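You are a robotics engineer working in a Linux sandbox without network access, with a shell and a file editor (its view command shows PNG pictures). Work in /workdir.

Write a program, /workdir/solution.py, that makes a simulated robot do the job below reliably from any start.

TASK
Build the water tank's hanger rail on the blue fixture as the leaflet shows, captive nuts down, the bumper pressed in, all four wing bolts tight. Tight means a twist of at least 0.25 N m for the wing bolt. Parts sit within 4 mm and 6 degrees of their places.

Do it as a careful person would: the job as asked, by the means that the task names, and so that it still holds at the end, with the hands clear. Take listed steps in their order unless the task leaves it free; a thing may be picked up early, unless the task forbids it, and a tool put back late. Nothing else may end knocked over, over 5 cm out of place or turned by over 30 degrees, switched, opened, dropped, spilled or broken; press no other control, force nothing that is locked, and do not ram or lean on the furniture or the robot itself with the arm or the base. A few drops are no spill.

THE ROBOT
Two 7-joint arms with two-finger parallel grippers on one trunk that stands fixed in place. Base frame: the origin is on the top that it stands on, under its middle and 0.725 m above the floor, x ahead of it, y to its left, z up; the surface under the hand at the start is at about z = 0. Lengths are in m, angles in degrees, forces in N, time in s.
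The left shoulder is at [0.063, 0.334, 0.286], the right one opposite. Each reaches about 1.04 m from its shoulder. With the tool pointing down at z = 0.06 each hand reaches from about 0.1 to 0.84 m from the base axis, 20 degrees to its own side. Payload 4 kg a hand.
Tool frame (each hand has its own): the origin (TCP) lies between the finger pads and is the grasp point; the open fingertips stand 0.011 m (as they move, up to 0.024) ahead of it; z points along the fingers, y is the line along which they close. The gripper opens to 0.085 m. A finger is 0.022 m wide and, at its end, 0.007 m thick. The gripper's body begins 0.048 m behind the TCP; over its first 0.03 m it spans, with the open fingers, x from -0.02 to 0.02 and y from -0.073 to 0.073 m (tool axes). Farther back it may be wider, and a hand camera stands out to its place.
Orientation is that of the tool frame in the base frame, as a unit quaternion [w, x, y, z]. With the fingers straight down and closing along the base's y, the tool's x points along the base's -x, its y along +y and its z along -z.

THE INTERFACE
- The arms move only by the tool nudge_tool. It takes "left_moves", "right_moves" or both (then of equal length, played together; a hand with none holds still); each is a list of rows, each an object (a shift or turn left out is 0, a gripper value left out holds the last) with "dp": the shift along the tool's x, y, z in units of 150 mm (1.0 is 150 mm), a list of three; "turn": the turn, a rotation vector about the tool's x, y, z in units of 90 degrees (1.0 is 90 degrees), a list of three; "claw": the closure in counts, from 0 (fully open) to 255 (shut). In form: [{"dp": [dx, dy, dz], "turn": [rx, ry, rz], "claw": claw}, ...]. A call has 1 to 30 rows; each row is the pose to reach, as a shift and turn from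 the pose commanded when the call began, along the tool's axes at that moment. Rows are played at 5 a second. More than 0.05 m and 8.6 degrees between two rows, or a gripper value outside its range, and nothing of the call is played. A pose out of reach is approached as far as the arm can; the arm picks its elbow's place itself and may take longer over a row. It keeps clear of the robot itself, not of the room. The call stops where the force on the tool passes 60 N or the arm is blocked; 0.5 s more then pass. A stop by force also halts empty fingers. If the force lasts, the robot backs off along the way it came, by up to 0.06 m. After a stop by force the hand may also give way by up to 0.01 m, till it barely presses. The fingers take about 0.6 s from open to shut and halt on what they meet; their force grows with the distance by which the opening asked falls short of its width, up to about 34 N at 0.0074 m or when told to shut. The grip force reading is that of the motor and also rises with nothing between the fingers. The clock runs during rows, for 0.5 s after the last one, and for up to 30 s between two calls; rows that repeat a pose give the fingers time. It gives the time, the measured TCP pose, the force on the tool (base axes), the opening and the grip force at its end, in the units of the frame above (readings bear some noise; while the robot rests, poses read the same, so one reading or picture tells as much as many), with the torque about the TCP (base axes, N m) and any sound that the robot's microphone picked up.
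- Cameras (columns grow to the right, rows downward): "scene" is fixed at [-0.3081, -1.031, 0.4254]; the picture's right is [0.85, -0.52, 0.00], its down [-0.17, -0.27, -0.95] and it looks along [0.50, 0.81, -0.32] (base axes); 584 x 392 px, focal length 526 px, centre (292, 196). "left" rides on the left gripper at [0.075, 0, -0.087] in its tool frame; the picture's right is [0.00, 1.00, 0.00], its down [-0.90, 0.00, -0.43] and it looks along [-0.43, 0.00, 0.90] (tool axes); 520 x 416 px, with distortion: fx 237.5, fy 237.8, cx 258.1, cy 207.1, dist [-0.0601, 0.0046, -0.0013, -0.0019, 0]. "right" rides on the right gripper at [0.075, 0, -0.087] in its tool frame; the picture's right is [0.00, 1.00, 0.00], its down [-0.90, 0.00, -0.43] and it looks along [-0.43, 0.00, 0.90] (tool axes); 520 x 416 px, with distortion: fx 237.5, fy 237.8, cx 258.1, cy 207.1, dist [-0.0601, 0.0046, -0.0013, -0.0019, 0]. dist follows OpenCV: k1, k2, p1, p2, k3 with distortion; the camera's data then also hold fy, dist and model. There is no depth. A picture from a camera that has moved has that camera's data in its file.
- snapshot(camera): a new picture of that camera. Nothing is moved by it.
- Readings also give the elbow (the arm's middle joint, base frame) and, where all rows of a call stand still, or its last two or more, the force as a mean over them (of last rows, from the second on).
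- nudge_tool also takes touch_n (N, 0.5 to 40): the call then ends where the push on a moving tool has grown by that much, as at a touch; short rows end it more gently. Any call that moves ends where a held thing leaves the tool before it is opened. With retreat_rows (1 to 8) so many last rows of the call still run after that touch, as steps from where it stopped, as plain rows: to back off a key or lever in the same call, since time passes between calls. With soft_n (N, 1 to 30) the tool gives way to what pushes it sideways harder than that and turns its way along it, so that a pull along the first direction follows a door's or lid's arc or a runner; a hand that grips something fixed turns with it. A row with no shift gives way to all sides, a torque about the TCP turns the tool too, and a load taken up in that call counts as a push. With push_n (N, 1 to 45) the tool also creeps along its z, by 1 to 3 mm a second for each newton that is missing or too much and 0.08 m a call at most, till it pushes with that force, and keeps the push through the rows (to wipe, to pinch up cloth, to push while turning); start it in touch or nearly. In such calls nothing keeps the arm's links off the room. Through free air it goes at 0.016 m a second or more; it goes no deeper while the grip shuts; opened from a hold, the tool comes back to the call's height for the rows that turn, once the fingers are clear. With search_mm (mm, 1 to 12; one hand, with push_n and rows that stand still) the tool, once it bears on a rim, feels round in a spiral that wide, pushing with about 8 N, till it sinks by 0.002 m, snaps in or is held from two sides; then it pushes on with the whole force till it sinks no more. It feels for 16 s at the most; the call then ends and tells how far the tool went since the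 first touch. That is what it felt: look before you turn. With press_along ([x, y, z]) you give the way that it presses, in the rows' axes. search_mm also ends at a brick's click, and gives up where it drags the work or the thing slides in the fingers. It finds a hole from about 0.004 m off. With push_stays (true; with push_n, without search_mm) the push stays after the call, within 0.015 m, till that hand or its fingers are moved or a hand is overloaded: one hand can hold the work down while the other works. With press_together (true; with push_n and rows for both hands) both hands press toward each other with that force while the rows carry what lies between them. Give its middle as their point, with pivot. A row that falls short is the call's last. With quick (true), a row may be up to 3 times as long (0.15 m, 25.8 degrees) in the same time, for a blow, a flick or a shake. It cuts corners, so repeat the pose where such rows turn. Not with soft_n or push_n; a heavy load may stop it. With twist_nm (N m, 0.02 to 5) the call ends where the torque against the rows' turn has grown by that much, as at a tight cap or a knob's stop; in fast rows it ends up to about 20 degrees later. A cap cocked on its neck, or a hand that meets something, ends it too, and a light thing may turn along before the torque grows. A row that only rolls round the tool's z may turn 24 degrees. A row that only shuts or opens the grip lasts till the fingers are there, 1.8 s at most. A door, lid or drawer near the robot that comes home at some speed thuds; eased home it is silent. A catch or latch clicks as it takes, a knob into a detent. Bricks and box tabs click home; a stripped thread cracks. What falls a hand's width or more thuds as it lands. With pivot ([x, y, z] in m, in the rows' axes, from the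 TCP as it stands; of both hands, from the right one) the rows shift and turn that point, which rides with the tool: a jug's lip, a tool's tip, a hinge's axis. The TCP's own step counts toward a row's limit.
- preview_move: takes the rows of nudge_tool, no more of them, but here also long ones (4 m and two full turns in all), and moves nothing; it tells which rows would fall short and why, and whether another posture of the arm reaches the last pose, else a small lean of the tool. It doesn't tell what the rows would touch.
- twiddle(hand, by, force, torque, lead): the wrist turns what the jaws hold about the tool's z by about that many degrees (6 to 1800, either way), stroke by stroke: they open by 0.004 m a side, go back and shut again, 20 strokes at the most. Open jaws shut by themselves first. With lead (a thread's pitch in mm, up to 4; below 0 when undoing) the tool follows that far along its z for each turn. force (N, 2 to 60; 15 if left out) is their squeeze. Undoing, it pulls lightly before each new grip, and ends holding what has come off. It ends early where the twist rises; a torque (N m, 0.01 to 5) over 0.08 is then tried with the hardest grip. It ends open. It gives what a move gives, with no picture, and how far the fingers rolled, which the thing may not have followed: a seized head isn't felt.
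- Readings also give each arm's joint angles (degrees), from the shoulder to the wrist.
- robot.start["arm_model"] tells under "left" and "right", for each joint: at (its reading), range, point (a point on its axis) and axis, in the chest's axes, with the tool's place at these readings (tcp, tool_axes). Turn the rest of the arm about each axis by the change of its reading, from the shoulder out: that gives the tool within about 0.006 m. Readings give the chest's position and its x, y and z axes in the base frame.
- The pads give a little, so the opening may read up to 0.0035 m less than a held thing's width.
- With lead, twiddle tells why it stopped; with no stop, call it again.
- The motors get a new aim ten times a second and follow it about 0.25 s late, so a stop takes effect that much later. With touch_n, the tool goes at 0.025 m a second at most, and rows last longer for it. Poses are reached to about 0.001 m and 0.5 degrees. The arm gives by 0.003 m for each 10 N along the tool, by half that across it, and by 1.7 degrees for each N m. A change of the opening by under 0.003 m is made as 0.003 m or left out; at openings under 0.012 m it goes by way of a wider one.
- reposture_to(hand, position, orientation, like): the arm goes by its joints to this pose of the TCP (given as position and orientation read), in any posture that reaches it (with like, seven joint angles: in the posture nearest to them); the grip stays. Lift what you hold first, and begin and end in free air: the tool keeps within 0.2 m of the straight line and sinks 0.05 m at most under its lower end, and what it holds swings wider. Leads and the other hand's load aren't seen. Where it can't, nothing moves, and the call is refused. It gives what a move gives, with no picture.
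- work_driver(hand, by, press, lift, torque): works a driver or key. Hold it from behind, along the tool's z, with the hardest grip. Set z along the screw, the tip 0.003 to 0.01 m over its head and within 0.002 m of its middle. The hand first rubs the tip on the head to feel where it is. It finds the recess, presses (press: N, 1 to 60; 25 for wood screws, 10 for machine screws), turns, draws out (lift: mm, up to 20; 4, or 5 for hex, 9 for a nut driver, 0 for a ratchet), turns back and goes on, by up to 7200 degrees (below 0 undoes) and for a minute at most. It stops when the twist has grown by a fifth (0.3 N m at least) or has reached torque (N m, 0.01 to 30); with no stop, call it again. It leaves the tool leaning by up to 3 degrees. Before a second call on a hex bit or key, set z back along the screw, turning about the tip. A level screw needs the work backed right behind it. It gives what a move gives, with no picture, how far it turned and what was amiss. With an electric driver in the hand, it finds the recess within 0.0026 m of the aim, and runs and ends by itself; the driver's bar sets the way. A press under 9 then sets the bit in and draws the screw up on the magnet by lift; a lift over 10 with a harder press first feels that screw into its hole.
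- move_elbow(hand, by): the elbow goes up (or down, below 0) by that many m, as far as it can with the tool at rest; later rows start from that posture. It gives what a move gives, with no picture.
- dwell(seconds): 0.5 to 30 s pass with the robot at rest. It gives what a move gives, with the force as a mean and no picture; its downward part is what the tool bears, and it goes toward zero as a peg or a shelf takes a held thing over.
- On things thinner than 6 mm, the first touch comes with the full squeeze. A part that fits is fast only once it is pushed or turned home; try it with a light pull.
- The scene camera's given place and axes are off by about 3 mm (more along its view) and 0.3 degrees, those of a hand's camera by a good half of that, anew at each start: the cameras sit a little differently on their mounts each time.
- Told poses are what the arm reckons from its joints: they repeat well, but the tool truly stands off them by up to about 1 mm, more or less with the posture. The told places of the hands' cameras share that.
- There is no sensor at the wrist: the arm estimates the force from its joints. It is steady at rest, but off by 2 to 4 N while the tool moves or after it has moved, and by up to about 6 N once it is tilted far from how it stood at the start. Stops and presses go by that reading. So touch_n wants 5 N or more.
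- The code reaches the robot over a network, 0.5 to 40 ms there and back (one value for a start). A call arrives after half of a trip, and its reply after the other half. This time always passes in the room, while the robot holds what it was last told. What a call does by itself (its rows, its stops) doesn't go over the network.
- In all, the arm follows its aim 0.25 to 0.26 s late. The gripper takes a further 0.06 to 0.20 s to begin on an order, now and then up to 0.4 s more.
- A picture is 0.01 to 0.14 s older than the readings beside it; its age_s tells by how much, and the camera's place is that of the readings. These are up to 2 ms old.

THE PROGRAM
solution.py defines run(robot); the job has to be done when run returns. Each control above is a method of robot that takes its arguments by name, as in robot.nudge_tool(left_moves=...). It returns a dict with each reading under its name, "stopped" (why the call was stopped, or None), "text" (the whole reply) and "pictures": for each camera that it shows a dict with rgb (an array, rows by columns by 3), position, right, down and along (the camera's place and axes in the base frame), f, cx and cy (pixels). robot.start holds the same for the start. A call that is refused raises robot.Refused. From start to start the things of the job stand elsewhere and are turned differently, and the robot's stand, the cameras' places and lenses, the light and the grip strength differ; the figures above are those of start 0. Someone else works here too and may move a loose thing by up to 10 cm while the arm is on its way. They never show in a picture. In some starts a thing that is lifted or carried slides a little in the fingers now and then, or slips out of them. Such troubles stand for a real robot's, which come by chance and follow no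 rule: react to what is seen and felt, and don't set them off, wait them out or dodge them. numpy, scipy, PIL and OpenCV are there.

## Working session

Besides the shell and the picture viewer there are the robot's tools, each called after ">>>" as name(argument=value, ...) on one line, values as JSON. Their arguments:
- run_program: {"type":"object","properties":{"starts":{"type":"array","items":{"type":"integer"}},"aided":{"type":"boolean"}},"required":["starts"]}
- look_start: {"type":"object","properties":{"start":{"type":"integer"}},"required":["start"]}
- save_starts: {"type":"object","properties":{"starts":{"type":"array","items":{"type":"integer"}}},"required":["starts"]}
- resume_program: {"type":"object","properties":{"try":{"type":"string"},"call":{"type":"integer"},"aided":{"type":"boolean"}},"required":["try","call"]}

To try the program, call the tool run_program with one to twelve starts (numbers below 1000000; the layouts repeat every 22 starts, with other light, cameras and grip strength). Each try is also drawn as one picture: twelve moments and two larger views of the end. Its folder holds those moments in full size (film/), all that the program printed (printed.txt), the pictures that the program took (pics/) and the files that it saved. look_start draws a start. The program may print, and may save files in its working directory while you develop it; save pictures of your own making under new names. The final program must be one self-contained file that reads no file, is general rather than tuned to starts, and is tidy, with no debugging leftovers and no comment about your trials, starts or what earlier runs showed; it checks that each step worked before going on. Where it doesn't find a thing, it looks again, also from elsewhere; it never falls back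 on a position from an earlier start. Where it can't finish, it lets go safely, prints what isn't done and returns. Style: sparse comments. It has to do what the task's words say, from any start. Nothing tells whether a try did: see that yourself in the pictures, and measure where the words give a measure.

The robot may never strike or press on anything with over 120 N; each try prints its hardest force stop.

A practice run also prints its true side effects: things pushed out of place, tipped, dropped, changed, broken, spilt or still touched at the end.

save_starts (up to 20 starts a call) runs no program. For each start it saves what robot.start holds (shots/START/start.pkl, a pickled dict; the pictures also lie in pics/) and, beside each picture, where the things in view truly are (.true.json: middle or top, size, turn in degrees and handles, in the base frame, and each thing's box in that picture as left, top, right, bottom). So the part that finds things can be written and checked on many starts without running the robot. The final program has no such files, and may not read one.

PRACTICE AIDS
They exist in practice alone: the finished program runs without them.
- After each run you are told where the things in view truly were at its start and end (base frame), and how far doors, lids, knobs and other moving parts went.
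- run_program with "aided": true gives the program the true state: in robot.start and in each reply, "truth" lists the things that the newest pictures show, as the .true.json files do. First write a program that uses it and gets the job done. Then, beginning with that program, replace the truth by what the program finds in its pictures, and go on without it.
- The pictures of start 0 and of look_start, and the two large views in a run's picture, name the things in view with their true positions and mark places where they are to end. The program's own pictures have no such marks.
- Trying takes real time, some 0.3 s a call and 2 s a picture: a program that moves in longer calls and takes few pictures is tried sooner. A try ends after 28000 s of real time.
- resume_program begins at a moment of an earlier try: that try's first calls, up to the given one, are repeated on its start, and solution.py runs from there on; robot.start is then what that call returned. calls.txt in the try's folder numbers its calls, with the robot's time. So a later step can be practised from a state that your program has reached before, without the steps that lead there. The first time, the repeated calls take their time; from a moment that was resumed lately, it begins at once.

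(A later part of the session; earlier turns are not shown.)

```bash
cd /workdir/dev; cat job.py
```

```text
# ---------------------------------------------------------------- handling

# The leaflet's steps: the kind, its places along the fixture, the height of its seat, how far above
# the seat it first meets something, and from how far above it is let go (mm).
Step = collections.namedtuple('Step', 'kind places height entry drop')
STEPS = [Step(PLATE, NESTS, 41, 28, 2), Step(RAIL, (0,), 46, 23, 2), Step(BUMPER, (0,), 49, 6, -4),
         Step(PAD, (-90, 90), 49, 20, 2), Step(BRACKET, (-90, 90), 57, 12, 2), Step(BUSH, NESTS, 61, 11, 11.8),
         Step(BOLT, NESTS, 78, 28, 4.5)]
SOCKETS = {BUMPER: RAIL, BUSH: BRACKET, BOLT: BUSH}
PITCH = 0.0015
WIDE_REACH, CLOSE_REACH = (6, 4, 3, 2, 1.5, 1.5), (2, 1.5, 1.5)


class Stuck(Exception):
    """The job can't go on."""


def refit(cell, thing, view, spread=LEVEL, about=None):
    """The pose near the known one that suits the picture best, and the share of its edges that are met."""
    kind, views = thing.kind, [cell.seen_by(view, thing)]
    spread = spread if kind.period or tilt_of(thing.T) > 10 else spread[:5] + (0,)
    widest = np.argsort(spread, kind='stable')[-3:]
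    grid = [(1.5 * s, 0.7 if k < 3 else 1) if k in widest else (0, 0) for k, s in enumerate(spread)]
    starts = (thing.T, WIDE_REACH), (thing.T, CLOSE_REACH), (hunt(kind, thing.T, views, grid, about), CLOSE_REACH)
    fits = [fit(kind, T, views, spread, reaches, about) for T, reaches in starts]
    T, met, shown = max(fits, key=lambda f: f[1] - 10 * gap(f[0], thing.T)[0])
    note('refit', thing, T, met, shown)
    return T, met


def confirm(cell, thing, view):
    """Correct where a part lies; raises Trouble if it isn't about where it was."""
    upright = tilt_of(thing.T) < 0.5
    spread = (3, 3, 1, 2, 2, 8) if view.arm.other.held else LEVEL if upright else (2, 2, 0.5, 1, 1, 2)
    T, met = refit(cell, thing, view, spread, pose(apply(thing.T, thing.kind.middle)))
    far, angle = gap(T, thing.T)
    if met < (0.6 if upright and not view.arm.other.held else 0.45):
        thing.lost = True
        raise Trouble(f'a {thing.kind.name} is not where it should be')
    thing.T = T
    if (far > 0.006 or angle > 8) and not view.arm.other.held:
        raise Trouble(f'a {thing.kind.name} has shifted')


def seek(cell, thing):
    """Find a part that was moved or has slipped from the fingers, however it lies."""
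    kind, last = thing.kind, apply(thing.T, thing.kind.middle)
    known = [other for other in cell.things if not other.lost]
    y = cell.fixture.T[1, 3]
    stations = [np.array([x, y + dy, 0]) for x in (0.1, 0.32) for dy in (-0.45, -0.22, 0, 0.22, 0.45)]
    for point in [last * (1, 1, 0)] + sorted(stations, key=lambda station: np.linalg.norm(station - last)):
        views = cell.views_round(point, 0.3)
        hints = [locate(kind, views, known, middle) for middle in suspects(kind, views, known, point, 10)]
        hints.append(locate(kind, views, known, last, [thing.T]))
        tried, found = [], []
        for T, met in sorted(hints, key=lambda hint: -hint[1]):
            middle = apply(T, kind.middle)
            if met < 0.42 or len(tried) == 3 or any(np.linalg.norm(middle - other) < 0.015 for other in tried):
                continue
            note('suspect', kind, T, met, len(views))
            tried.append(middle)
            close = cell.views_round(middle, 0.17 + 0.7 * kind.half.max())
            found.append(locate(kind, close if len(close) > 1 else close + views, known, middle, [T]))
            note('found', kind, *found[-1], len(close))
            if found[-1][1] > 0.7:
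                break
        T, met = max(found, key=lambda f: f[1], default=(None, 0))
        if met > 0.55:
            thing.T, thing.lost = T, False
            return
    raise Stuck(f'a {kind.name} was not found again')


def take(cell, plan):
    """Grip a part, on the table or in the other hand, and lift it a little."""
    thing, arm, grip = plan.thing, plan.arm, plan.grip
    giver = arm.other if arm.other.held else None
    if not giver:
        arm.other.park()
    arm.jaws(grip.wide)
    arm.travel(plan.start)
    arm.move(shifted(thing.T @ plan.hold, HOVER * UP))
    confirm(cell, thing, arm.look())
    aim = thing.T @ plan.hold
    arm.move(shifted(aim, 0.022 * way_up(aim)), rest=0)
    try:
        arm.move(aim, 0.0012, step=0.004, touch_n=10)
        if not -0.004 < arm.jaws(0) - grip.width < 0.0025 or arm.width < 0.002:
            raise Trouble(f'the fingers missed a {thing.kind.name}')
    except Trouble:
        thing.lost = not giver
        arm.jaws(grip.wide)
        arm.line(shifted(arm.tool, HOVER * way_up(aim)), step=0.015)
        raise
    carried = inv(plan.hold)
    carried[[0, 2], 3] = (inv(arm.tool) @ thing.T)[[0, 2], 3]
    if giver:
        giver.release(giver.span + 0.012)
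    arm.held, arm.carried, arm.span = thing, carried, grip.width
    arm.move(shifted(arm.tool, HOVER * UP), step=0.015)
    if giver:
        giver.line(giver.tool @ pose((0, 0, -0.06)))
        giver.park()


def check_hold(cell, plan, view, doubt):
    """See whether the held part has slid in the fingers, and allow for it."""
    thing, arm = plan.thing, plan.arm
    pads = apply(thing.T, (plan.grip.along, 0, (plan.grip.low + plan.grip.high) / 2))
    about = flat(*pads, math.degrees(math.atan2(view.tool[0, 1], -view.tool[1, 1])))
    shown = Thing(SQUEEZED_PAD, thing.T) if thing.kind is PAD else thing
    _, before = refit(cell, shown, view, (0.7, 0.7, 0.7, 0, 1, 0), about)
    T, met = refit(cell, shown, view, (3, 0.7, 5, 0, 5, 0) if doubt else (0.7, 0.7, 5, 0, 1, 0), about)
    far, angle = gap(T, thing.T)
    plain = met > before + 0.2 and far > 0.0025 and thing.kind is not BOLT
    if met > 0.7 and (plain or doubt and met > before + 0.08):
        note('SLID', thing.kind.name, far, angle)
        thing.T, arm.carried = T, inv(view.tool) @ T


def socket_offset(cell, plan, view):
    """How far the hole that a part goes into lies off its nominal place."""
    holders = [thing for thing in cell.of(SOCKETS.get(plan.thing.kind)) if thing.seated]
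    if not holders or plan.goal[2, 3] < 0.045:
        return np.zeros(3)
    holder = min(holders, key=lambda thing: gap(thing.T, plan.goal)[0])
    T, met = refit(cell, holder, view, (1.5, 1.5, 0, 0, 0, 1))
    return (T @ inv(holder.T) @ plan.goal - plan.goal)[:3, 3] if met > 0.7 else np.zeros(3)


def nut_offset(cell, goal):
    """How far the nut under a bolt's seat was seen off its nominal place."""
    offsets = [(plate.seen - goal[:3, 3]) * (1, 1, 0) for plate in cell.of(PLATE) if plate.seated]
    return next((0.7 * offset for offset in offsets if np.linalg.norm(offset) < 0.004), np.zeros(3))


def lower(arm, aim, socket, entry, drop):
    """Bring the held part down by way of its socket toward the tool pose `aim`; it feels for the hole if it catches."""
    arm.move(shifted(aim, socket + (drop if drop > entry else entry + 0.004) * UP), 0.0006, step=0.005, touch_n=10)
    if drop < entry:
        arm.line(shifted(aim, drop * UP), step=0.002, touch_n=8)
    note('short', arm.tool[2, 3] - aim[2, 3])
    if arm.tool[2, 3] - aim[2, 3] < max(drop + 0.002, 0.0017):
        return True
    arm.press(10, search_mm=4)
    note('searched', arm.tool[2, 3] - aim[2, 3])
    return arm.tool[2, 3] - aim[2, 3] < np.clip(entry - 0.003, 0.004, 0.009)


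def put(cell, plan, entry, drop):
    """Set the held part down at its goal and see that it lies there."""
    thing, arm = plan.thing, plan.arm
    arm.travel(plan.end)
    for attempt in range(3):
        arm.move(shifted(plan.goal @ inv(arm.carried), max(HOVER, entry + 0.02) * UP))
        view = arm.look()
        check_hold(cell, plan, view, attempt > 0)
        socket = socket_offset(cell, plan, view)
        final = nut_offset(cell, plan.goal) if thing.kind is BOLT else socket
        if lower(arm, shifted(plan.goal, final) @ inv(arm.carried), socket - final, entry, drop):
            break
    else:
        raise Trouble(f'a {thing.kind.name} does not go into its place')
    if thing.kind is BUMPER and plan.goal[2, 3] > 0.045:
        arm.press(45, 8)
    arm.release(plan.grip.loose)
    thing.T = plan.goal
    arm.line(shifted(arm.tool, (HOVER - max(drop, 0)) * UP), step=0.015)
    if not lies_right(cell, thing, arm.look()) and not lies_right(cell, thing, cell.any_view(thing.T[:3, 3], 0.2)):
        thing.lost = True
        raise Trouble(f'a {thing.kind.name} does not lie right')


def lies_right(cell, thing, view):
    """Whether the picture shows a part level at the place where it is thought to be."""
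    sway = min(6, math.degrees(0.002 / thing.kind.half.max()))
    T, met = refit(cell, thing, view, (2, 2, 1.5, sway, sway, 2), pose(apply(thing.T, thing.kind.middle)))
    thing.seen = T[:3, 3]
    return met > 0.6 and in_seat(thing.kind, T, [thing.T])


def transfer(cell, plan, step):
    """Take a part to its goal; if it can't be set down there, it goes back or to a spare place."""
    thing, source = plan.thing, plan.thing.T
    try:
        take(cell, plan)
        put(cell, plan, step.entry / 1000, (-4 if thing.strayed and step.kind in SOCKETS else step.drop) / 1000)
    except Trouble as why:
        thing.failed.append((plan.arm.name, plan.lean))
        if plan.arm.held:
            note('BACK', why)
            ways = (plan_put(plan, T, cell.obstacles(thing)) for T in cell.spare_places(thing))
            back = min(filter(None, ways), key=lambda p: gap(p.goal, source)[0], default=None)
            put(cell, back or plan._replace(goal=source, end=plan.start), 0.03, -0.004)
        raise


def hand_over(cell, pick, plan, step):
    """Turn a part upright with one hand and take it on with the other."""
    thing, arm, source = pick.thing, pick.arm, pick.thing.T
    try:
        take(cell, pick)
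        arm.travel(pick.end)
        arm.move(pick.goal @ inv(arm.carried), 0.001)
        transfer(cell, plan, step)
    except Trouble:
        thing.failed.append((arm.name, pick.lean))
        if arm.held:
            arm.other.park()
            arm.travel(pick.start)
            arm.move(shifted(source @ pick.hold, HOVER * UP))
            arm.line(source @ pick.hold, step=0.004, touch_n=8)
            arm.release(pick.grip.wide)
            thing.lost = True
        raise


def draw_clear(cell, draw):
    thing, arm = draw.thing, draw.arm
    arm.other.park()
    arm.jaws(draw.width)
    arm.travel(draw.start)
    arm.move(shifted(draw.tool, HOVER * UP))
    was = thing.T
    confirm(cell, thing, arm.look())
    aim = shifted(draw.tool, thing.T[:3, 3] - was[:3, 3])
    arm.move(shifted(aim, 0.022 * UP), rest=0)
    arm.move(aim, step=0.004, touch_n=10)
    arm.line(shifted(aim, draw.shift), step=0.004, touch_n=15)
    way = draw.shift / np.linalg.norm(draw.shift)
    thing.T = shifted(thing.T, way * max(0, (arm.tool - aim)[:3, 3] @ way - 0.004))
    arm.move(shifted(arm.tool, 0.08 * UP - 0.01 * way), step=0.015)
    view = arm.look()
    thing.T = hunt(thing.kind, thing.T, [view], [(12, 2), (12, 2), (0, 0), (0, 0), (0, 0), (24, 3)])
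    confirm(cell, thing, view)


def seats(cell, step):
    return [cell.fixture.T @ pose((x / 1000, 0, step.height / 1000)) for x in step.places]


def open_seats(cell, step):
    return [T for T in seats(cell, step) if not any(t.seated and gap(t.T, T)[0] < 0.01 for t in cell.of(step.kind))]


def in_seat(kind, T, places):
    """Whether a part at T sits in one of these seats."""
    askew = [abs(wrap(yaw_of(T) - yaw_of(S), 180)) if kind.period and kind is not BOLT else 0 for S in places]
    return any(gap(T, S)[0] < 0.0035 and max(off, tilt_of(T)) < 5 for S, off in zip(places, askew))


def move_one(cell, step):
    """Make one move toward filling a step's seats."""
    goals = open_seats(cell, step)
    loose = [thing for thing in cell.of(step.kind) if not thing.seated]
    for thing in loose:
        if thing.lost:
            seek(cell, thing)
            thing.seated, thing.strayed, thing.seen = in_seat(step.kind, thing.T, goals), True, thing.T[:3, 3]
            return
    for things in ([thing for thing in loose if thing.strayed], loose):
        plan = things and plan_direct(cell, things, goals)
        for thing in things:
            plan = plan or plan_relay(cell, thing, goals)
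        if plan:
            note('plan', plan.thing, plan)
            transfer(cell, plan, step)
            plan.thing.seated = in_seat(step.kind, plan.goal, goals)
            return
        for thing in things:
            both = tilt_of(thing.T) > 35 and plan_hand_over(cell, thing, goals)
            if both:
                note('plan', thing, both[0]), note('relay', thing, both[1])
                hand_over(cell, *both, step)
                thing.seated = in_seat(step.kind, both[1].goal, goals)
                return
    for thing in loose:
        draw = not cell.slots(step.kind) and plan_draw(cell, thing, goals)
        if draw:
            note('draw', thing.kind.name, thing.T, draw.arm.name, draw.tool, np.round(draw.shift, 3))
            return draw_clear(cell, draw)
    raise Stuck(f'there is no way to handle a {step.kind.name}')


def inspect(cell, things):
    """Look over seated parts again; one that no picture shows in its seat is taken for lost."""
    for yaws in ((0, 180), (90, 270)):
        if things:
            view = cell.any_view(np.mean([thing.T[:3, 3] for thing in things], 0), 0.24, yaws)
            things = [thing for thing in things if not lies_right(cell, thing, view)]
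    for thing in things:
        thing.seated, thing.lost = False, True


def advance(cell):
    """Work on the first step that isn't finished."""
    step = next(step for step in STEPS if open_seats(cell, step))
    move_one(cell, step)
    if len(step.places) > 1 and not open_seats(cell, step):
        inspect(cell, cell.of(step.kind))


def persist(cell, tries, done, action, what):
    """Repeat an action, whatever trouble it meets, till its work is done."""
    for _ in range(tries):
        if done():
            return
        checkpoint(cell)
        try:
            action()
        except Trouble as why:
            note('TROUBLE', why)
            if any(arm.held for arm in cell.arms):
                raise Stuck(str(why))
    if not done():
        raise Stuck(what)


def press_bumper(cell):
    """Push on the bumper with shut fingers."""
    bumper = cell.of(BUMPER)[0]
    tools = [pose(bumper.T[:3, 3] + (0.017 + tip_ahead(0)) * UP, pointing_down(yaw)) for yaw in ROUND]
    stances = [(best_stance(arm, tools, 0, cell.obstacles(bumper), arm.joints), arm) for arm in cell.arms]
    if not any(stance for stance, _ in stances):
        raise Stuck('the bumper is out of reach')
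    (_, k, above), arm = min((s for s in stances if s[0]), key=lambda s: s[0][0])
    arm.other.park()
    arm.jaws(0)
    arm.travel(above)
    arm.move(shifted(tools[k], 0.005 * UP), 0.001)
    arm.line(shifted(tools[k], -0.006 * UP), step=0.002, touch_n=8)
    arm.press(45, 10)
    arm.line(shifted(arm.tool, HOVER * UP), step=0.015)


class Strokes:
    """A hand over a wing bolt that turns it clockwise, from the heading `first` on for half a turn at a time."""

    def __init__(self, arm, first, bolt):
        self.arm, self.first, self.bolt = arm, first, bolt

    def turned(self):
        return 90 - wrap(yaw_of(self.arm.tool) - self.first + 90)

    def tool(self, turned, above=0.0):
        return flat(*self.bolt.T[:3, 3] + above * UP, self.first - turned) @ GRIPS[BOLT][0].tool(0, 0)

    def swing(self, turned, above=0.0):
        """Turn the open hand, and bring it back over the bolt."""
        way = np.linspace(self.turned(), turned, 2 + int(abs(turned - self.turned()) / 7.5))
        if self.arm.play(self.arm.rows([self.tool(by, above) for by in [*way, turned, turned]])):
            raise Trouble('the hand met something beside a wing bolt')

    def come_down(self, cell):
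        bolt, arm = self.bolt, self.arm
        self.swing((self.first - yaw_of(bolt.T)) % 180, HOVER)
        views = [cell.seen_by(arm.look(), bolt)]
        T = hunt(BOLT, bolt.T, views, [(2, 1), (2, 1), (0, 0), (0, 0), (0, 0), (90, 6)])
        T = fit(BOLT, T, views, (1, 1, 0, 0, 0, 5))[0]
        turned = (self.first - yaw_of(T)) % 180
        self.swing(turned, HOVER)
        arm.move(self.tool(turned, 0.022))
        arm.move(self.tool(turned), 0.0012, step=0.004, touch_n=10)

    def run_down(self):
        """Turn the wings till they resist."""
        bolt, arm = self.bolt, self.arm
        for stroke in range(26):
            if not 0.002 < arm.jaws(0) < 0.008:
                bolt.T = shifted(bolt.T, 0.002 * UP)
                raise Trouble('the fingers missed the wings of a bolt')
            if stroke == 5 and bolt.T[2, 3] > 0.0768:
                arm.press(10, search_mm=4)
            before = self.turned()
            stopped = arm.roll(180 - before, twist_nm=0.4, push_n=4)
            sunk = min(PITCH * (self.turned() - before) / 360, self.tool(0)[2, 3] - arm.tool[2, 3] + 0.0005)
            bolt.T = flat(*bolt.T[:3, 3] - sunk * UP, yaw_of(arm.tool))
            if stopped:
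                arm.roll(5, rest=2)
                note('twist', arm.torque[2], arm.tool, bolt.T)
                if arm.torque[2] > 0.5:
                    return
            if self.turned() > 168:
                arm.jaws(SWEEP)
                self.swing(self.turned() - 180)
        raise Trouble('a wing bolt turns without getting tight')


def tighten(cell, bolt):
    seat = min(seats(cell, STEPS[-1]), key=lambda T: gap(T, bolt.T)[0])
    bolt.T = flat(*(seat[:3, 3] + nut_offset(cell, seat))[:2], bolt.T[2, 3], yaw_of(bolt.T))
    plan = plan_strokes(cell, bolt)
    if not plan:
        raise Stuck('a wing bolt is out of reach')
    arm, first, above = plan
    arm.other.park()
    arm.jaws(GRIPS[BOLT][0].wide)
    arm.travel(above)
    strokes = Strokes(arm, first, bolt)
    try:
        strokes.come_down(cell)
        strokes.run_down()
    finally:
        arm.jaws(max(arm.width + 0.01, GRIPS[BOLT][0].wide))
        arm.rise()
    if bolt.T[2, 3] > 0.074:
        raise Trouble('a wing bolt binds before it is down')
    bolt.tight = True


def build(cell):
    for step in STEPS:
        persist(cell, 3 * len(step.places) + 12, lambda: not open_seats(cell, step), lambda: advance(cell),
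                f'a {step.kind.name} would not go into its place')
        if step.kind is BUMPER:
            persist(cell, 3, lambda: cell.snapped, lambda: press_bumper(cell), 'the bumper does not snap in')
    for bolt in sorted(cell.of(BOLT), key=lambda bolt: abs(bolt.T[1, 3] - cell.fixture.T[1, 3])):
        persist(cell, 3, lambda: bolt.tight, lambda: tighten(cell, bolt), 'a wing bolt does not get tight')


def stand_clear(cell):
    """Set down whatever is still held, and take the hands away."""
    for arm in cell.arms:
        with contextlib.suppress(Trouble, cell.robot.Refused):
            if arm.held:
                arm.line(shifted(arm.tool, -arm.tool[2, 3] * UP), step=0.005, touch_n=8)
            arm.release(max(arm.width + 0.012, 0.02))
            arm.rise()
    for arm in cell.arms:
        with contextlib.suppress(Trouble, cell.robot.Refused):
            arm.park()


def left_undone(cell):
    missing = [(step.kind.name, len(step.places) - sum(t.seated for t in cell.of(step.kind))) for step in STEPS]
    out = [f'{count} x {name} not in place' for name, count in missing if count]
    if not cell.snapped:
        out.append('bumper not pressed in')
    loose = len(NESTS) - sum(bolt.tight for bolt in cell.of(BOLT))
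    return out + ([f'{loose} x wing bolt not tight'] if loose else [])


def run(robot):
    cell = Cell(robot)
    try:
        cell.survey()
        build(cell)
    except (Stuck, Trouble, robot.Refused) as why:
        print('Stopped:', why)
    stand_clear(cell)
    undone = left_undone(cell)
    print('Not done: ' + '; '.join(undone) if undone else 'The hanger rail is built and its bolts are tight.')
```

```bash
cd /workdir/dev; cat cell.py search.py
```

```text
# ---------------------------------------------------------------- the work place

TABLE = box((-300, 900), (-1200, 1200), (-100, 0))
WANTED = {RACK: 1, BOARD: 1, RAIL: 1, PAD: 2, BRACKET: 2, BUMPER: 1}
LEVEL = (4, 4, 0, 0, 0, 4)


class Cell:
    """The robot, and what is known of the things on the table."""

    def __init__(self, robot):
        self.robot, self.reply = robot, robot.start
        self.arms = [Arm(self, name) for name in HANDS]
        self.slab = box((-300, 900), (-1200, 1200), (-100, 1000 * CLUTTER))
        self.things = []
        self.fixture = None
        self.snapped = False

    def of(self, kind):
        return [thing for thing in self.things if thing.kind is kind]

    def room(self):
        """The walls, the leaflet and the cartons; what hasn't been seen yet gets a wide berth."""
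        front = box((700, 900), (-1200, 1200), (0, 1500))
        if self.fixture is None:
            return [front]
        y = 1000 * self.fixture.T[1, 3]
        out = [front, box((-500, 900), (y + 625, y + 800), (0, 1500)), box((-500, 900), (y - 900, y - 780), (0, 1500))]
        out += [b for kind in (LEAFLET, *CARTONS) for thing in self.of(kind) for b in thing.boxes]
        if not self.of(LEAFLET):
            out += moved(flat(0.41, y / 1000, 0, -90) @ EASEL, [box((-300, 300), (0, 310), (-100, 0))])
        return out

    def obstacles(self, but=None):
        return self.room() + [TABLE] + [b for thing in self.things if thing is not but
                                        and thing.kind not in (LEAFLET, *CARTONS) for b in thing.boxes]

    def free(self, thing, but=None, room=0.003):
        """Whether a thing would stand clear of all the others."""
        pairs = list(itertools.product(thing.boxes, [b for b in self.obstacles(but) if b is not TABLE]))
        return box_gaps(*stack([a for a, _ in pairs]), *stack([b for _, b in pairs])).min() > room

    def slots(self, kind):
        """Where parts of a kind are kept."""
        return [holder.T @ pose((x / 1000, y / 1000, kind.rest))
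                for holder in self.things for part, x, y in holder.slots if part is kind]

    def spare_places(self, thing):
        """Where a part may be set down for a while: an empty slot, or for a flat part the bare table."""
        places = self.slots(thing.kind)
        if places:
            return [T for T in places if all(gap(T, other.T)[0] > 0.02 for other in self.of(thing.kind)
                                             if other is not thing)]
        y = self.fixture.T[1, 3]
        places = [flat(x, y + dy, thing.kind.rest, 90) for dy in (0, 0.15, -0.15, 0.3, -0.3) for x in (0.31, 0.35)]
        return [T for T in places if self.free(Thing(thing.kind, T), thing, 0.02)]

    def seen_by(self, view, thing):
        """The view, told what may hide this thing."""
        hand = view.arm.other
        return view.among([b for other in self.things if other.T is not thing.T and gap(other.T, thing.T)[0] < 0.22
                           for b in other.boxes] + moved(hand.tool, finger_boxes(hand.width), 0.001))

    def nearest_arm(self, point):
        return min(self.arms, key=lambda arm: np.linalg.norm(arm.chain.shoulder[:2] - point[:2]))

    def area(self):
        y = self.fixture.T[1, 3]
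        return np.array([-0.02, y - 0.58]), np.array([0.48, y + 0.58])

    def find(self, kind, views, count, low, high, z=None):
        """Add up to `count` things of a kind that lie level in these pictures and aren't known yet."""
        found = []
        for view in views:
            for score, T in spot(kind, view, kind.rest if z is None else z, low, high, count + 2):
                T, met, shown = fit(kind, T, [view], LEVEL if kind.period else LEVEL[:5] + (0,))
                if score > 0.42 and met > kind.least:
                    found.append((score + met - np.linalg.norm(T[:3, 3] - view.camera[:3, 3]), T))
        new = []
        for _, T in sorted(found, key=lambda f: -f[0]):
            rivals = [t for t in self.things if t.kind is kind or {t.kind, kind} <= {*WANTED, FIXTURE}]
            if len(new) < count and not any(overlap(Thing(kind, T), other) for other in rivals):
                new.append(Thing(kind, T))
                self.things.append(new[-1])
        return new

    def find_fixture(self, views):
        stations = [(x, y) for x in (0.25, 0.4) for y in (0.1, -0.1, 0.35, -0.35)]
        fresh = views
        while not self.find(FIXTURE, fresh, 1, (0.05, -0.5), (0.45, 0.5)):
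            if not stations:
                raise Trouble('the fixture was not found')
            point = np.array([*stations.pop(0), 0])
            fresh = [self.nearest_arm(point).view(point, 0.42, (180, 90, -90))]
        self.fixture = self.of(FIXTURE)[0]
        T = self.fixture.T
        self.fixture.T = flat(*T[:3, 3], wrap(yaw_of(T) - 90, 180) + 90)

    def calibrate(self, arm):
        """Look at the fixture from all sides, which tells how the camera sits on its mount."""
        T, views = self.fixture.T, []
        away = T[:3, 3] - arm.chain.shoulder * (1, 1, 0)
        point = T[:3, 3] + 0.03 * UP + T[:3, 0] * np.sign(away @ T[:3, 0]) * (0.05 if np.linalg.norm(away) < 0.3 else 0)
        for yaw in (180, 90, 0, -90):
            try:
                views.append(arm.view(point, 0.25, (yaw,), (25, 10, 40)))
            except Trouble:
                continue
        if len(views) < 3:
            raise Trouble(f'the {arm.name} camera could not be checked against the fixture')
        T, met = calibrate(views, T)
        if met < 0.6:
            raise Trouble('the fixture does not look as expected')
        return T, views

    def find_scenery(self, views):
        y = self.fixture.T[1, 3]
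        for kind, view, side in zip(CARTONS, views, (-1, 1)):
            for score, T in spot(kind, view, 0, (0.45, y + 0.42 * side - 0.12), (0.66, y + 0.42 * side + 0.12), 1):
                self.things.append(Thing(kind, fit(kind, T, [view], LEVEL, (8, 6, 4, 2))[0]))
        T = hunt(LEAFLET, flat(0.44, y, 0, -90), views, [(120, 3), (60, 3), (0, 0), (0, 0), (0, 0), (6, 1)])
        T, met, _ = fit(LEAFLET, T, views, LEVEL)
        if met > 0.45:
            self.things.append(Thing(LEAFLET, T))

    def survey(self):
        left, right = self.arms
        views = [arm.view(np.array([0.33, side * 0.2, 0]), 0.45, (180,)) for arm, side in ((left, 1), (right, -1))]
        self.find_fixture(views)
        y = self.fixture.T[1, 3]
        ahead = [arm.view(np.array([0.42, y + side * 0.3, 0]), 0.42, (0,)) for arm, side in ((right, -1), (left, 1))]
        places = []
        for arm in sorted(self.arms, key=lambda arm: abs(arm.chain.shoulder[1] - y)):
            arm.other.park()
            places.append(self.calibrate(arm)[0])
        self.fixture.T = between(*places, 0.5)
        self.find_scenery(ahead)
        views += ahead
        stations = [np.array([x, y + dy, 0]) for x in (0.17, 0.35) for dy in (0.35, -0.35, 0.15, -0.15)]
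        while True:
            for kind, count in WANTED.items():
                if len(self.of(kind)) < count:
                    self.find(kind, views, count - len(self.of(kind)), *self.area())
            missing = [kind.name for kind, count in WANTED.items() if len(self.of(kind)) < count]
            if not missing:
                break
            if not stations:
                raise Trouble('not found: ' + ', '.join(missing))
            views = [self.any_view(stations.pop(0), 0.33)]
        self.things.append(Thing(BLOCK, shifted(self.of(BUMPER)[0].T, -BUMPER.rest * UP)))
        self.things[-1].slots = [(BUMPER, 0, 0)]
        self.fill(RACK)
        self.fill(BOARD)

    def any_view(self, point, far, yaws=(0, 90, 180, 270), leans=(25, 10, 40)):
        arm = self.nearest_arm(point)
        try:
            return arm.view(point, far, yaws, leans)
        except Trouble:
            return arm.other.view(point, far, yaws, leans)

    def views_round(self, point, far):
        """Slanted pictures of a point from up to three sides."""
        arm, views = self.nearest_arm(point), []
        arm.other.park()
        arm.jaws(0.085)
        for yaw in (180, 60, 300, 120, 240, 0):
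            with contextlib.suppress(Trouble):
                if len(views) < 3:
                    views.append(arm.view(point, far, (yaw,), (-5, 5, 15, 25)))
        return views

    def fill(self, kind):
        """Look closely at the rack or the board and add the parts that it holds."""
        holder = self.of(kind)[0]
        view = self.any_view(holder.T[:3, 3] + np.array([0, 0, 0.03]), 0.3)
        holder.T = fit(kind, holder.T, [view], LEVEL, (6, 4, 3, 2, 1.5))[0]
        if kind is RACK:
            slots = [(PLATE, x, y) for x in (-45, 45) for y in (-40, 40)]
        else:
            def ivory(side):
                ring = [apply(holder.T, np.c_[circle(9, 8, x, 31 * side), np.full(8, 39)] / 1000) for x in SLOTS]
                uv = view.project(np.array(ring))
                return (BUSH.colour(view.pick(view.rgb, uv)) * view.pick(view.clear, uv)).sum()

            side = max((-1, 1), key=ivory)
            slots = [(part, x, y * side) for part, y in ((BUSH, 31), (BOLT, -31)) for x in SLOTS]
        holder.slots = slots
        self.things += [Thing(part, T) for part in (PLATE, BUSH, BOLT) if not self.of(part) for T in self.slots(part)]


def overlap(one, other):
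    pairs = list(itertools.product(one.boxes, other.boxes))
    return box_gaps(*stack([a for a, _ in pairs]), *stack([b for _, b in pairs])).min() < -0.003


# ---------------------------------------------------------------- search for a part that may lie any way

def unexplained(view, kind, things):
    """For each pixel, how much it stands out in the colour of a kind where no known thing accounts for that."""
    looks, covered = kind.colour(view.rgb) * view.clear, 0
    for thing in things:
        own = 1 if thing.kind.colour is kind.colour or thing.kind is LEAFLET else thing.kind.colour(view.rgb)
        looks = looks * (1 - view.shade(moved(np.eye(4), thing.boxes, 0.001)) * own)
        covered = np.maximum(covered, view.shade(moved(np.eye(4), thing.boxes[:1], -0.002)))
        if thing.kind is FIXTURE:
            looks = looks * (1 - 0.7 * view.shade(thing.boxes[1:2]))
    grey = np.clip(view.rgb.mean(2) * 160, 0, 255).astype(np.uint8)
    dark = ramp(grey / (cv2.medianBlur(grey, 71) + 1.0), 0.85, 0.65)
    stands_out = np.max([dark, covered, np.linalg.norm(view.field, axis=2)], 0)
    return cv2.erode(looks.astype(np.float32), np.ones((3, 3))) * stands_out


def suspects(kind, views, things, point, count):
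    """The places near a point where the pictures agree that something unexplained lies."""
    xy = np.arange(-0.2, 0.2, 0.004)
    grid = np.stack(np.meshgrid(point[0] + xy, point[1] + xy, np.arange(0.008, 0.09, 0.008)), -1).reshape(-1, 3)
    total, seen = np.zeros(len(grid)), np.zeros(len(grid))
    for view in views:
        size = 0.5 * np.median(kind.half) * view.focal[0] / np.linalg.norm(view.camera[:3, 3] - point)
        strange = cv2.GaussianBlur(unexplained(view, kind, things), (0, 0), size)
        uv = view.project(grid)[:, None]
        clear = view.pick(view.clear, uv)[:, 0]
        total += clear * np.log(0.03 + view.pick(strange, uv)[:, 0])
        seen += clear
    score = np.where(seen > 1.5, np.exp(total / np.maximum(seen, 1)), 0)
    score *= np.exp(-np.linalg.norm(grid[:, :2] - point[:2], axis=1) / 0.4)
    out = []
    while len(out) < count and score.max() > 0.04:
        out.append(grid[score.argmax()])
        score[np.linalg.norm((grid - out[-1]) * (1, 1, 0.6), axis=1) < 0.012 + 0.6 * kind.half.max()] = 0
    return out


@functools.lru_cache(None)
def attitudes(kind):
    """Turns that cover the ways in which a part can lie."""
    step = min(20, math.degrees(0.011 / kind.half.max()))
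    steep = math.degrees(math.asin(min(1, 0.04 / kind.half.max())))
    lengthwise = kind.period and kind.half.argmax() == 0
    rolls = range(0, 360 if lengthwise else kind.period or 1, 30)
    return [turn('z', yaw) @ turn('y', pitch) @ turn('x', roll) @ turn('y', 0 if lengthwise else 90)
            for pitch in np.linspace(-steep, steep, 2 * round(steep / step) + 1)
            for yaw in np.linspace(0, 180 if lengthwise else 360, endpoint=False,
                                   num=1 + int((180 if lengthwise else 360) * math.cos(math.radians(pitch)) / step))
            for roll in rolls]


def responses(view, play):
    """For eight directions, how near each pixel is to an edge that runs so, over what is usual around it."""
    out = []
    for angle in np.arange(8) * np.pi / 4:
        along = np.maximum(view.field @ np.array([np.cos(angle), np.sin(angle)], np.float32), 0) ** 1.5 * view.clear
        near = cv2.GaussianBlur(cv2.dilate(along, np.ones((2 * play + 1,) * 2)), (0, 0), play)
        out.append(np.pad(near - 0.6 * cv2.GaussianBlur(near, (0, 0), 12), 50))
    return out


def ways_to_lie(kind, views, middle, taken, count):
    """The poses near a place, in any attitude, whose outlines agree best with the pictures."""
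    span = max(0.018, 0.4 * kind.half.max())
    offsets = np.array(list(itertools.product(*[np.linspace(-span, span, 15)] * 2, np.arange(-0.018, 0.02, 0.003))))
    for other in taken:
        offsets = offsets[np.linalg.norm(middle + offsets - other, axis=1) > 0.014]
    if not len(offsets):
        return []
    sights = []
    for view in views:
        shift = np.round(view.project(middle + offsets) - view.project(middle)).astype(int)
        n = min(40, np.abs(shift).max())
        sights.append((view.among([]), inv(view.camera), responses(view, 2 if kind.period else 1), n, np.clip(shift, -n, n) + n))
    found = []
    for R in attitudes(kind):
        T = pose(middle - R @ kind.middle, R)
        lowest = (kind.edges[:, 0] @ T[2, :3]).min() + T[2, 3] + offsets[:, 2]
        score = np.where(lowest > -0.005, 0.0, -9.0)
        for view, back, maps, n, at in sights:
            _, uv, out = view.outline(kind, back @ T)
            keep = slice(None, None, len(uv) // 50 + 1)
            ways = np.round(np.arctan2(out[keep, 1], out[keep, 0]) * 8 / np.pi).astype(int) % 8
            total = np.zeros((2 * n + 1,) * 2, np.float32)
            for (u, v), k in zip(np.round(uv[keep]).astype(int) + 50, ways):
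                total += maps[k][v - n:v + n + 1, u - n:u + n + 1]
            score += total[at[:, 1], at[:, 0]] / (len(ways) + 8)
        found.append((score.max(), shifted(T, offsets[score.argmax()])))
    return [T for _, T in sorted(found, key=lambda f: -f[0])[:count]]


def borne(kind, T, things):
    """Whether the table or a known thing lies right under a part."""
    points = apply(T, kind.edges[:, 0])
    if points[:, 2].min() < 0.004:
        return points[:, 2].min() > -0.005
    boxes = stack([b for thing in things for b in thing.boxes])
    above, below = (ball_gaps(points + dz * UP, np.zeros(len(points)), *boxes).min(1) < 0 for dz in (0.003, -0.004))
    return (below & ~above).sum() > 1


def evidence(kind, T, views):
    """How well the pictures bear out a part at T, by its edges and by its colour; two of them have to."""
    shares, weights = [], []
    for view in views:
        C = inv(view.camera) @ T
        places, uv, out, trust = view.match(kind, C, 1.5)
        if len(trust) > 7:
            miss = ((view.pixels(apply(C, places)) - uv) * out).sum(1) - 0.2
            colour = kind.colour(view.pick(view.rgb, (uv - 1.5 * out)[:, None])).mean()
            shares.append((np.minimum(1, 2 * trust) * (np.abs(miss) < 1)).mean() * ramp(colour, 0.2, 0.7))
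            bare = view.among([])
            bare.clear = np.ones_like(view.clear)
            weights.append(min(1, 1.6 * len(trust) / (len(bare.outline(kind, C)[0]) + 15)))
    return float(np.dot(shares, weights) / max(sum(weights), 1.6))


def fit_free(kind, T, views, reaches=(6, 4, 3, 2, 1.5, 1.5)):
    """Fit all six ways in which a part may be off."""
    sway = min(12, math.degrees(0.005 / kind.half.max()))
    return fit(kind, T, views, (4, 4, 4, 12, sway, sway * bool(kind.period)), reaches, T @ pose(kind.middle))[0]


def locate(kind, views, things, middle, guesses=()):
    """The pose near a place that the pictures bear out best, other than that of a known part, and how well."""
    views = [view.among([b for t in things for b in t.boxes if gap(t.T, pose(middle))[0] < 0.25]) for view in views]
    known = [apply(t.T, kind.middle) for t in things if t.kind is kind]
    poses = [fit_free(kind, T, views) for T in [*guesses, *ways_to_lie(kind, views, middle, known, 30)]]
    fits = [(T, evidence(kind, T, views)) for T in poses if borne(kind, T, things)
            and all(np.linalg.norm(apply(T, kind.middle) - p) > 0.012 for p in known)]
    T, met = max(fits, key=lambda f: f[1], default=(pose(middle), 0))
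    if abs(T[2, 2]) > 0.99:
        level = flat(*apply(T, kind.middle), yaw_of(T)) @ (np.eye(4) if T[2, 2] > 0 else FLIP) @ pose(-kind.middle)
        level = fit(kind, level, views, (2, 2, 2, 0, 0, 3 * bool(kind.period)))[0]
        if evidence(kind, level, views) > met - 0.04:
            return level, met
    return T, met
```

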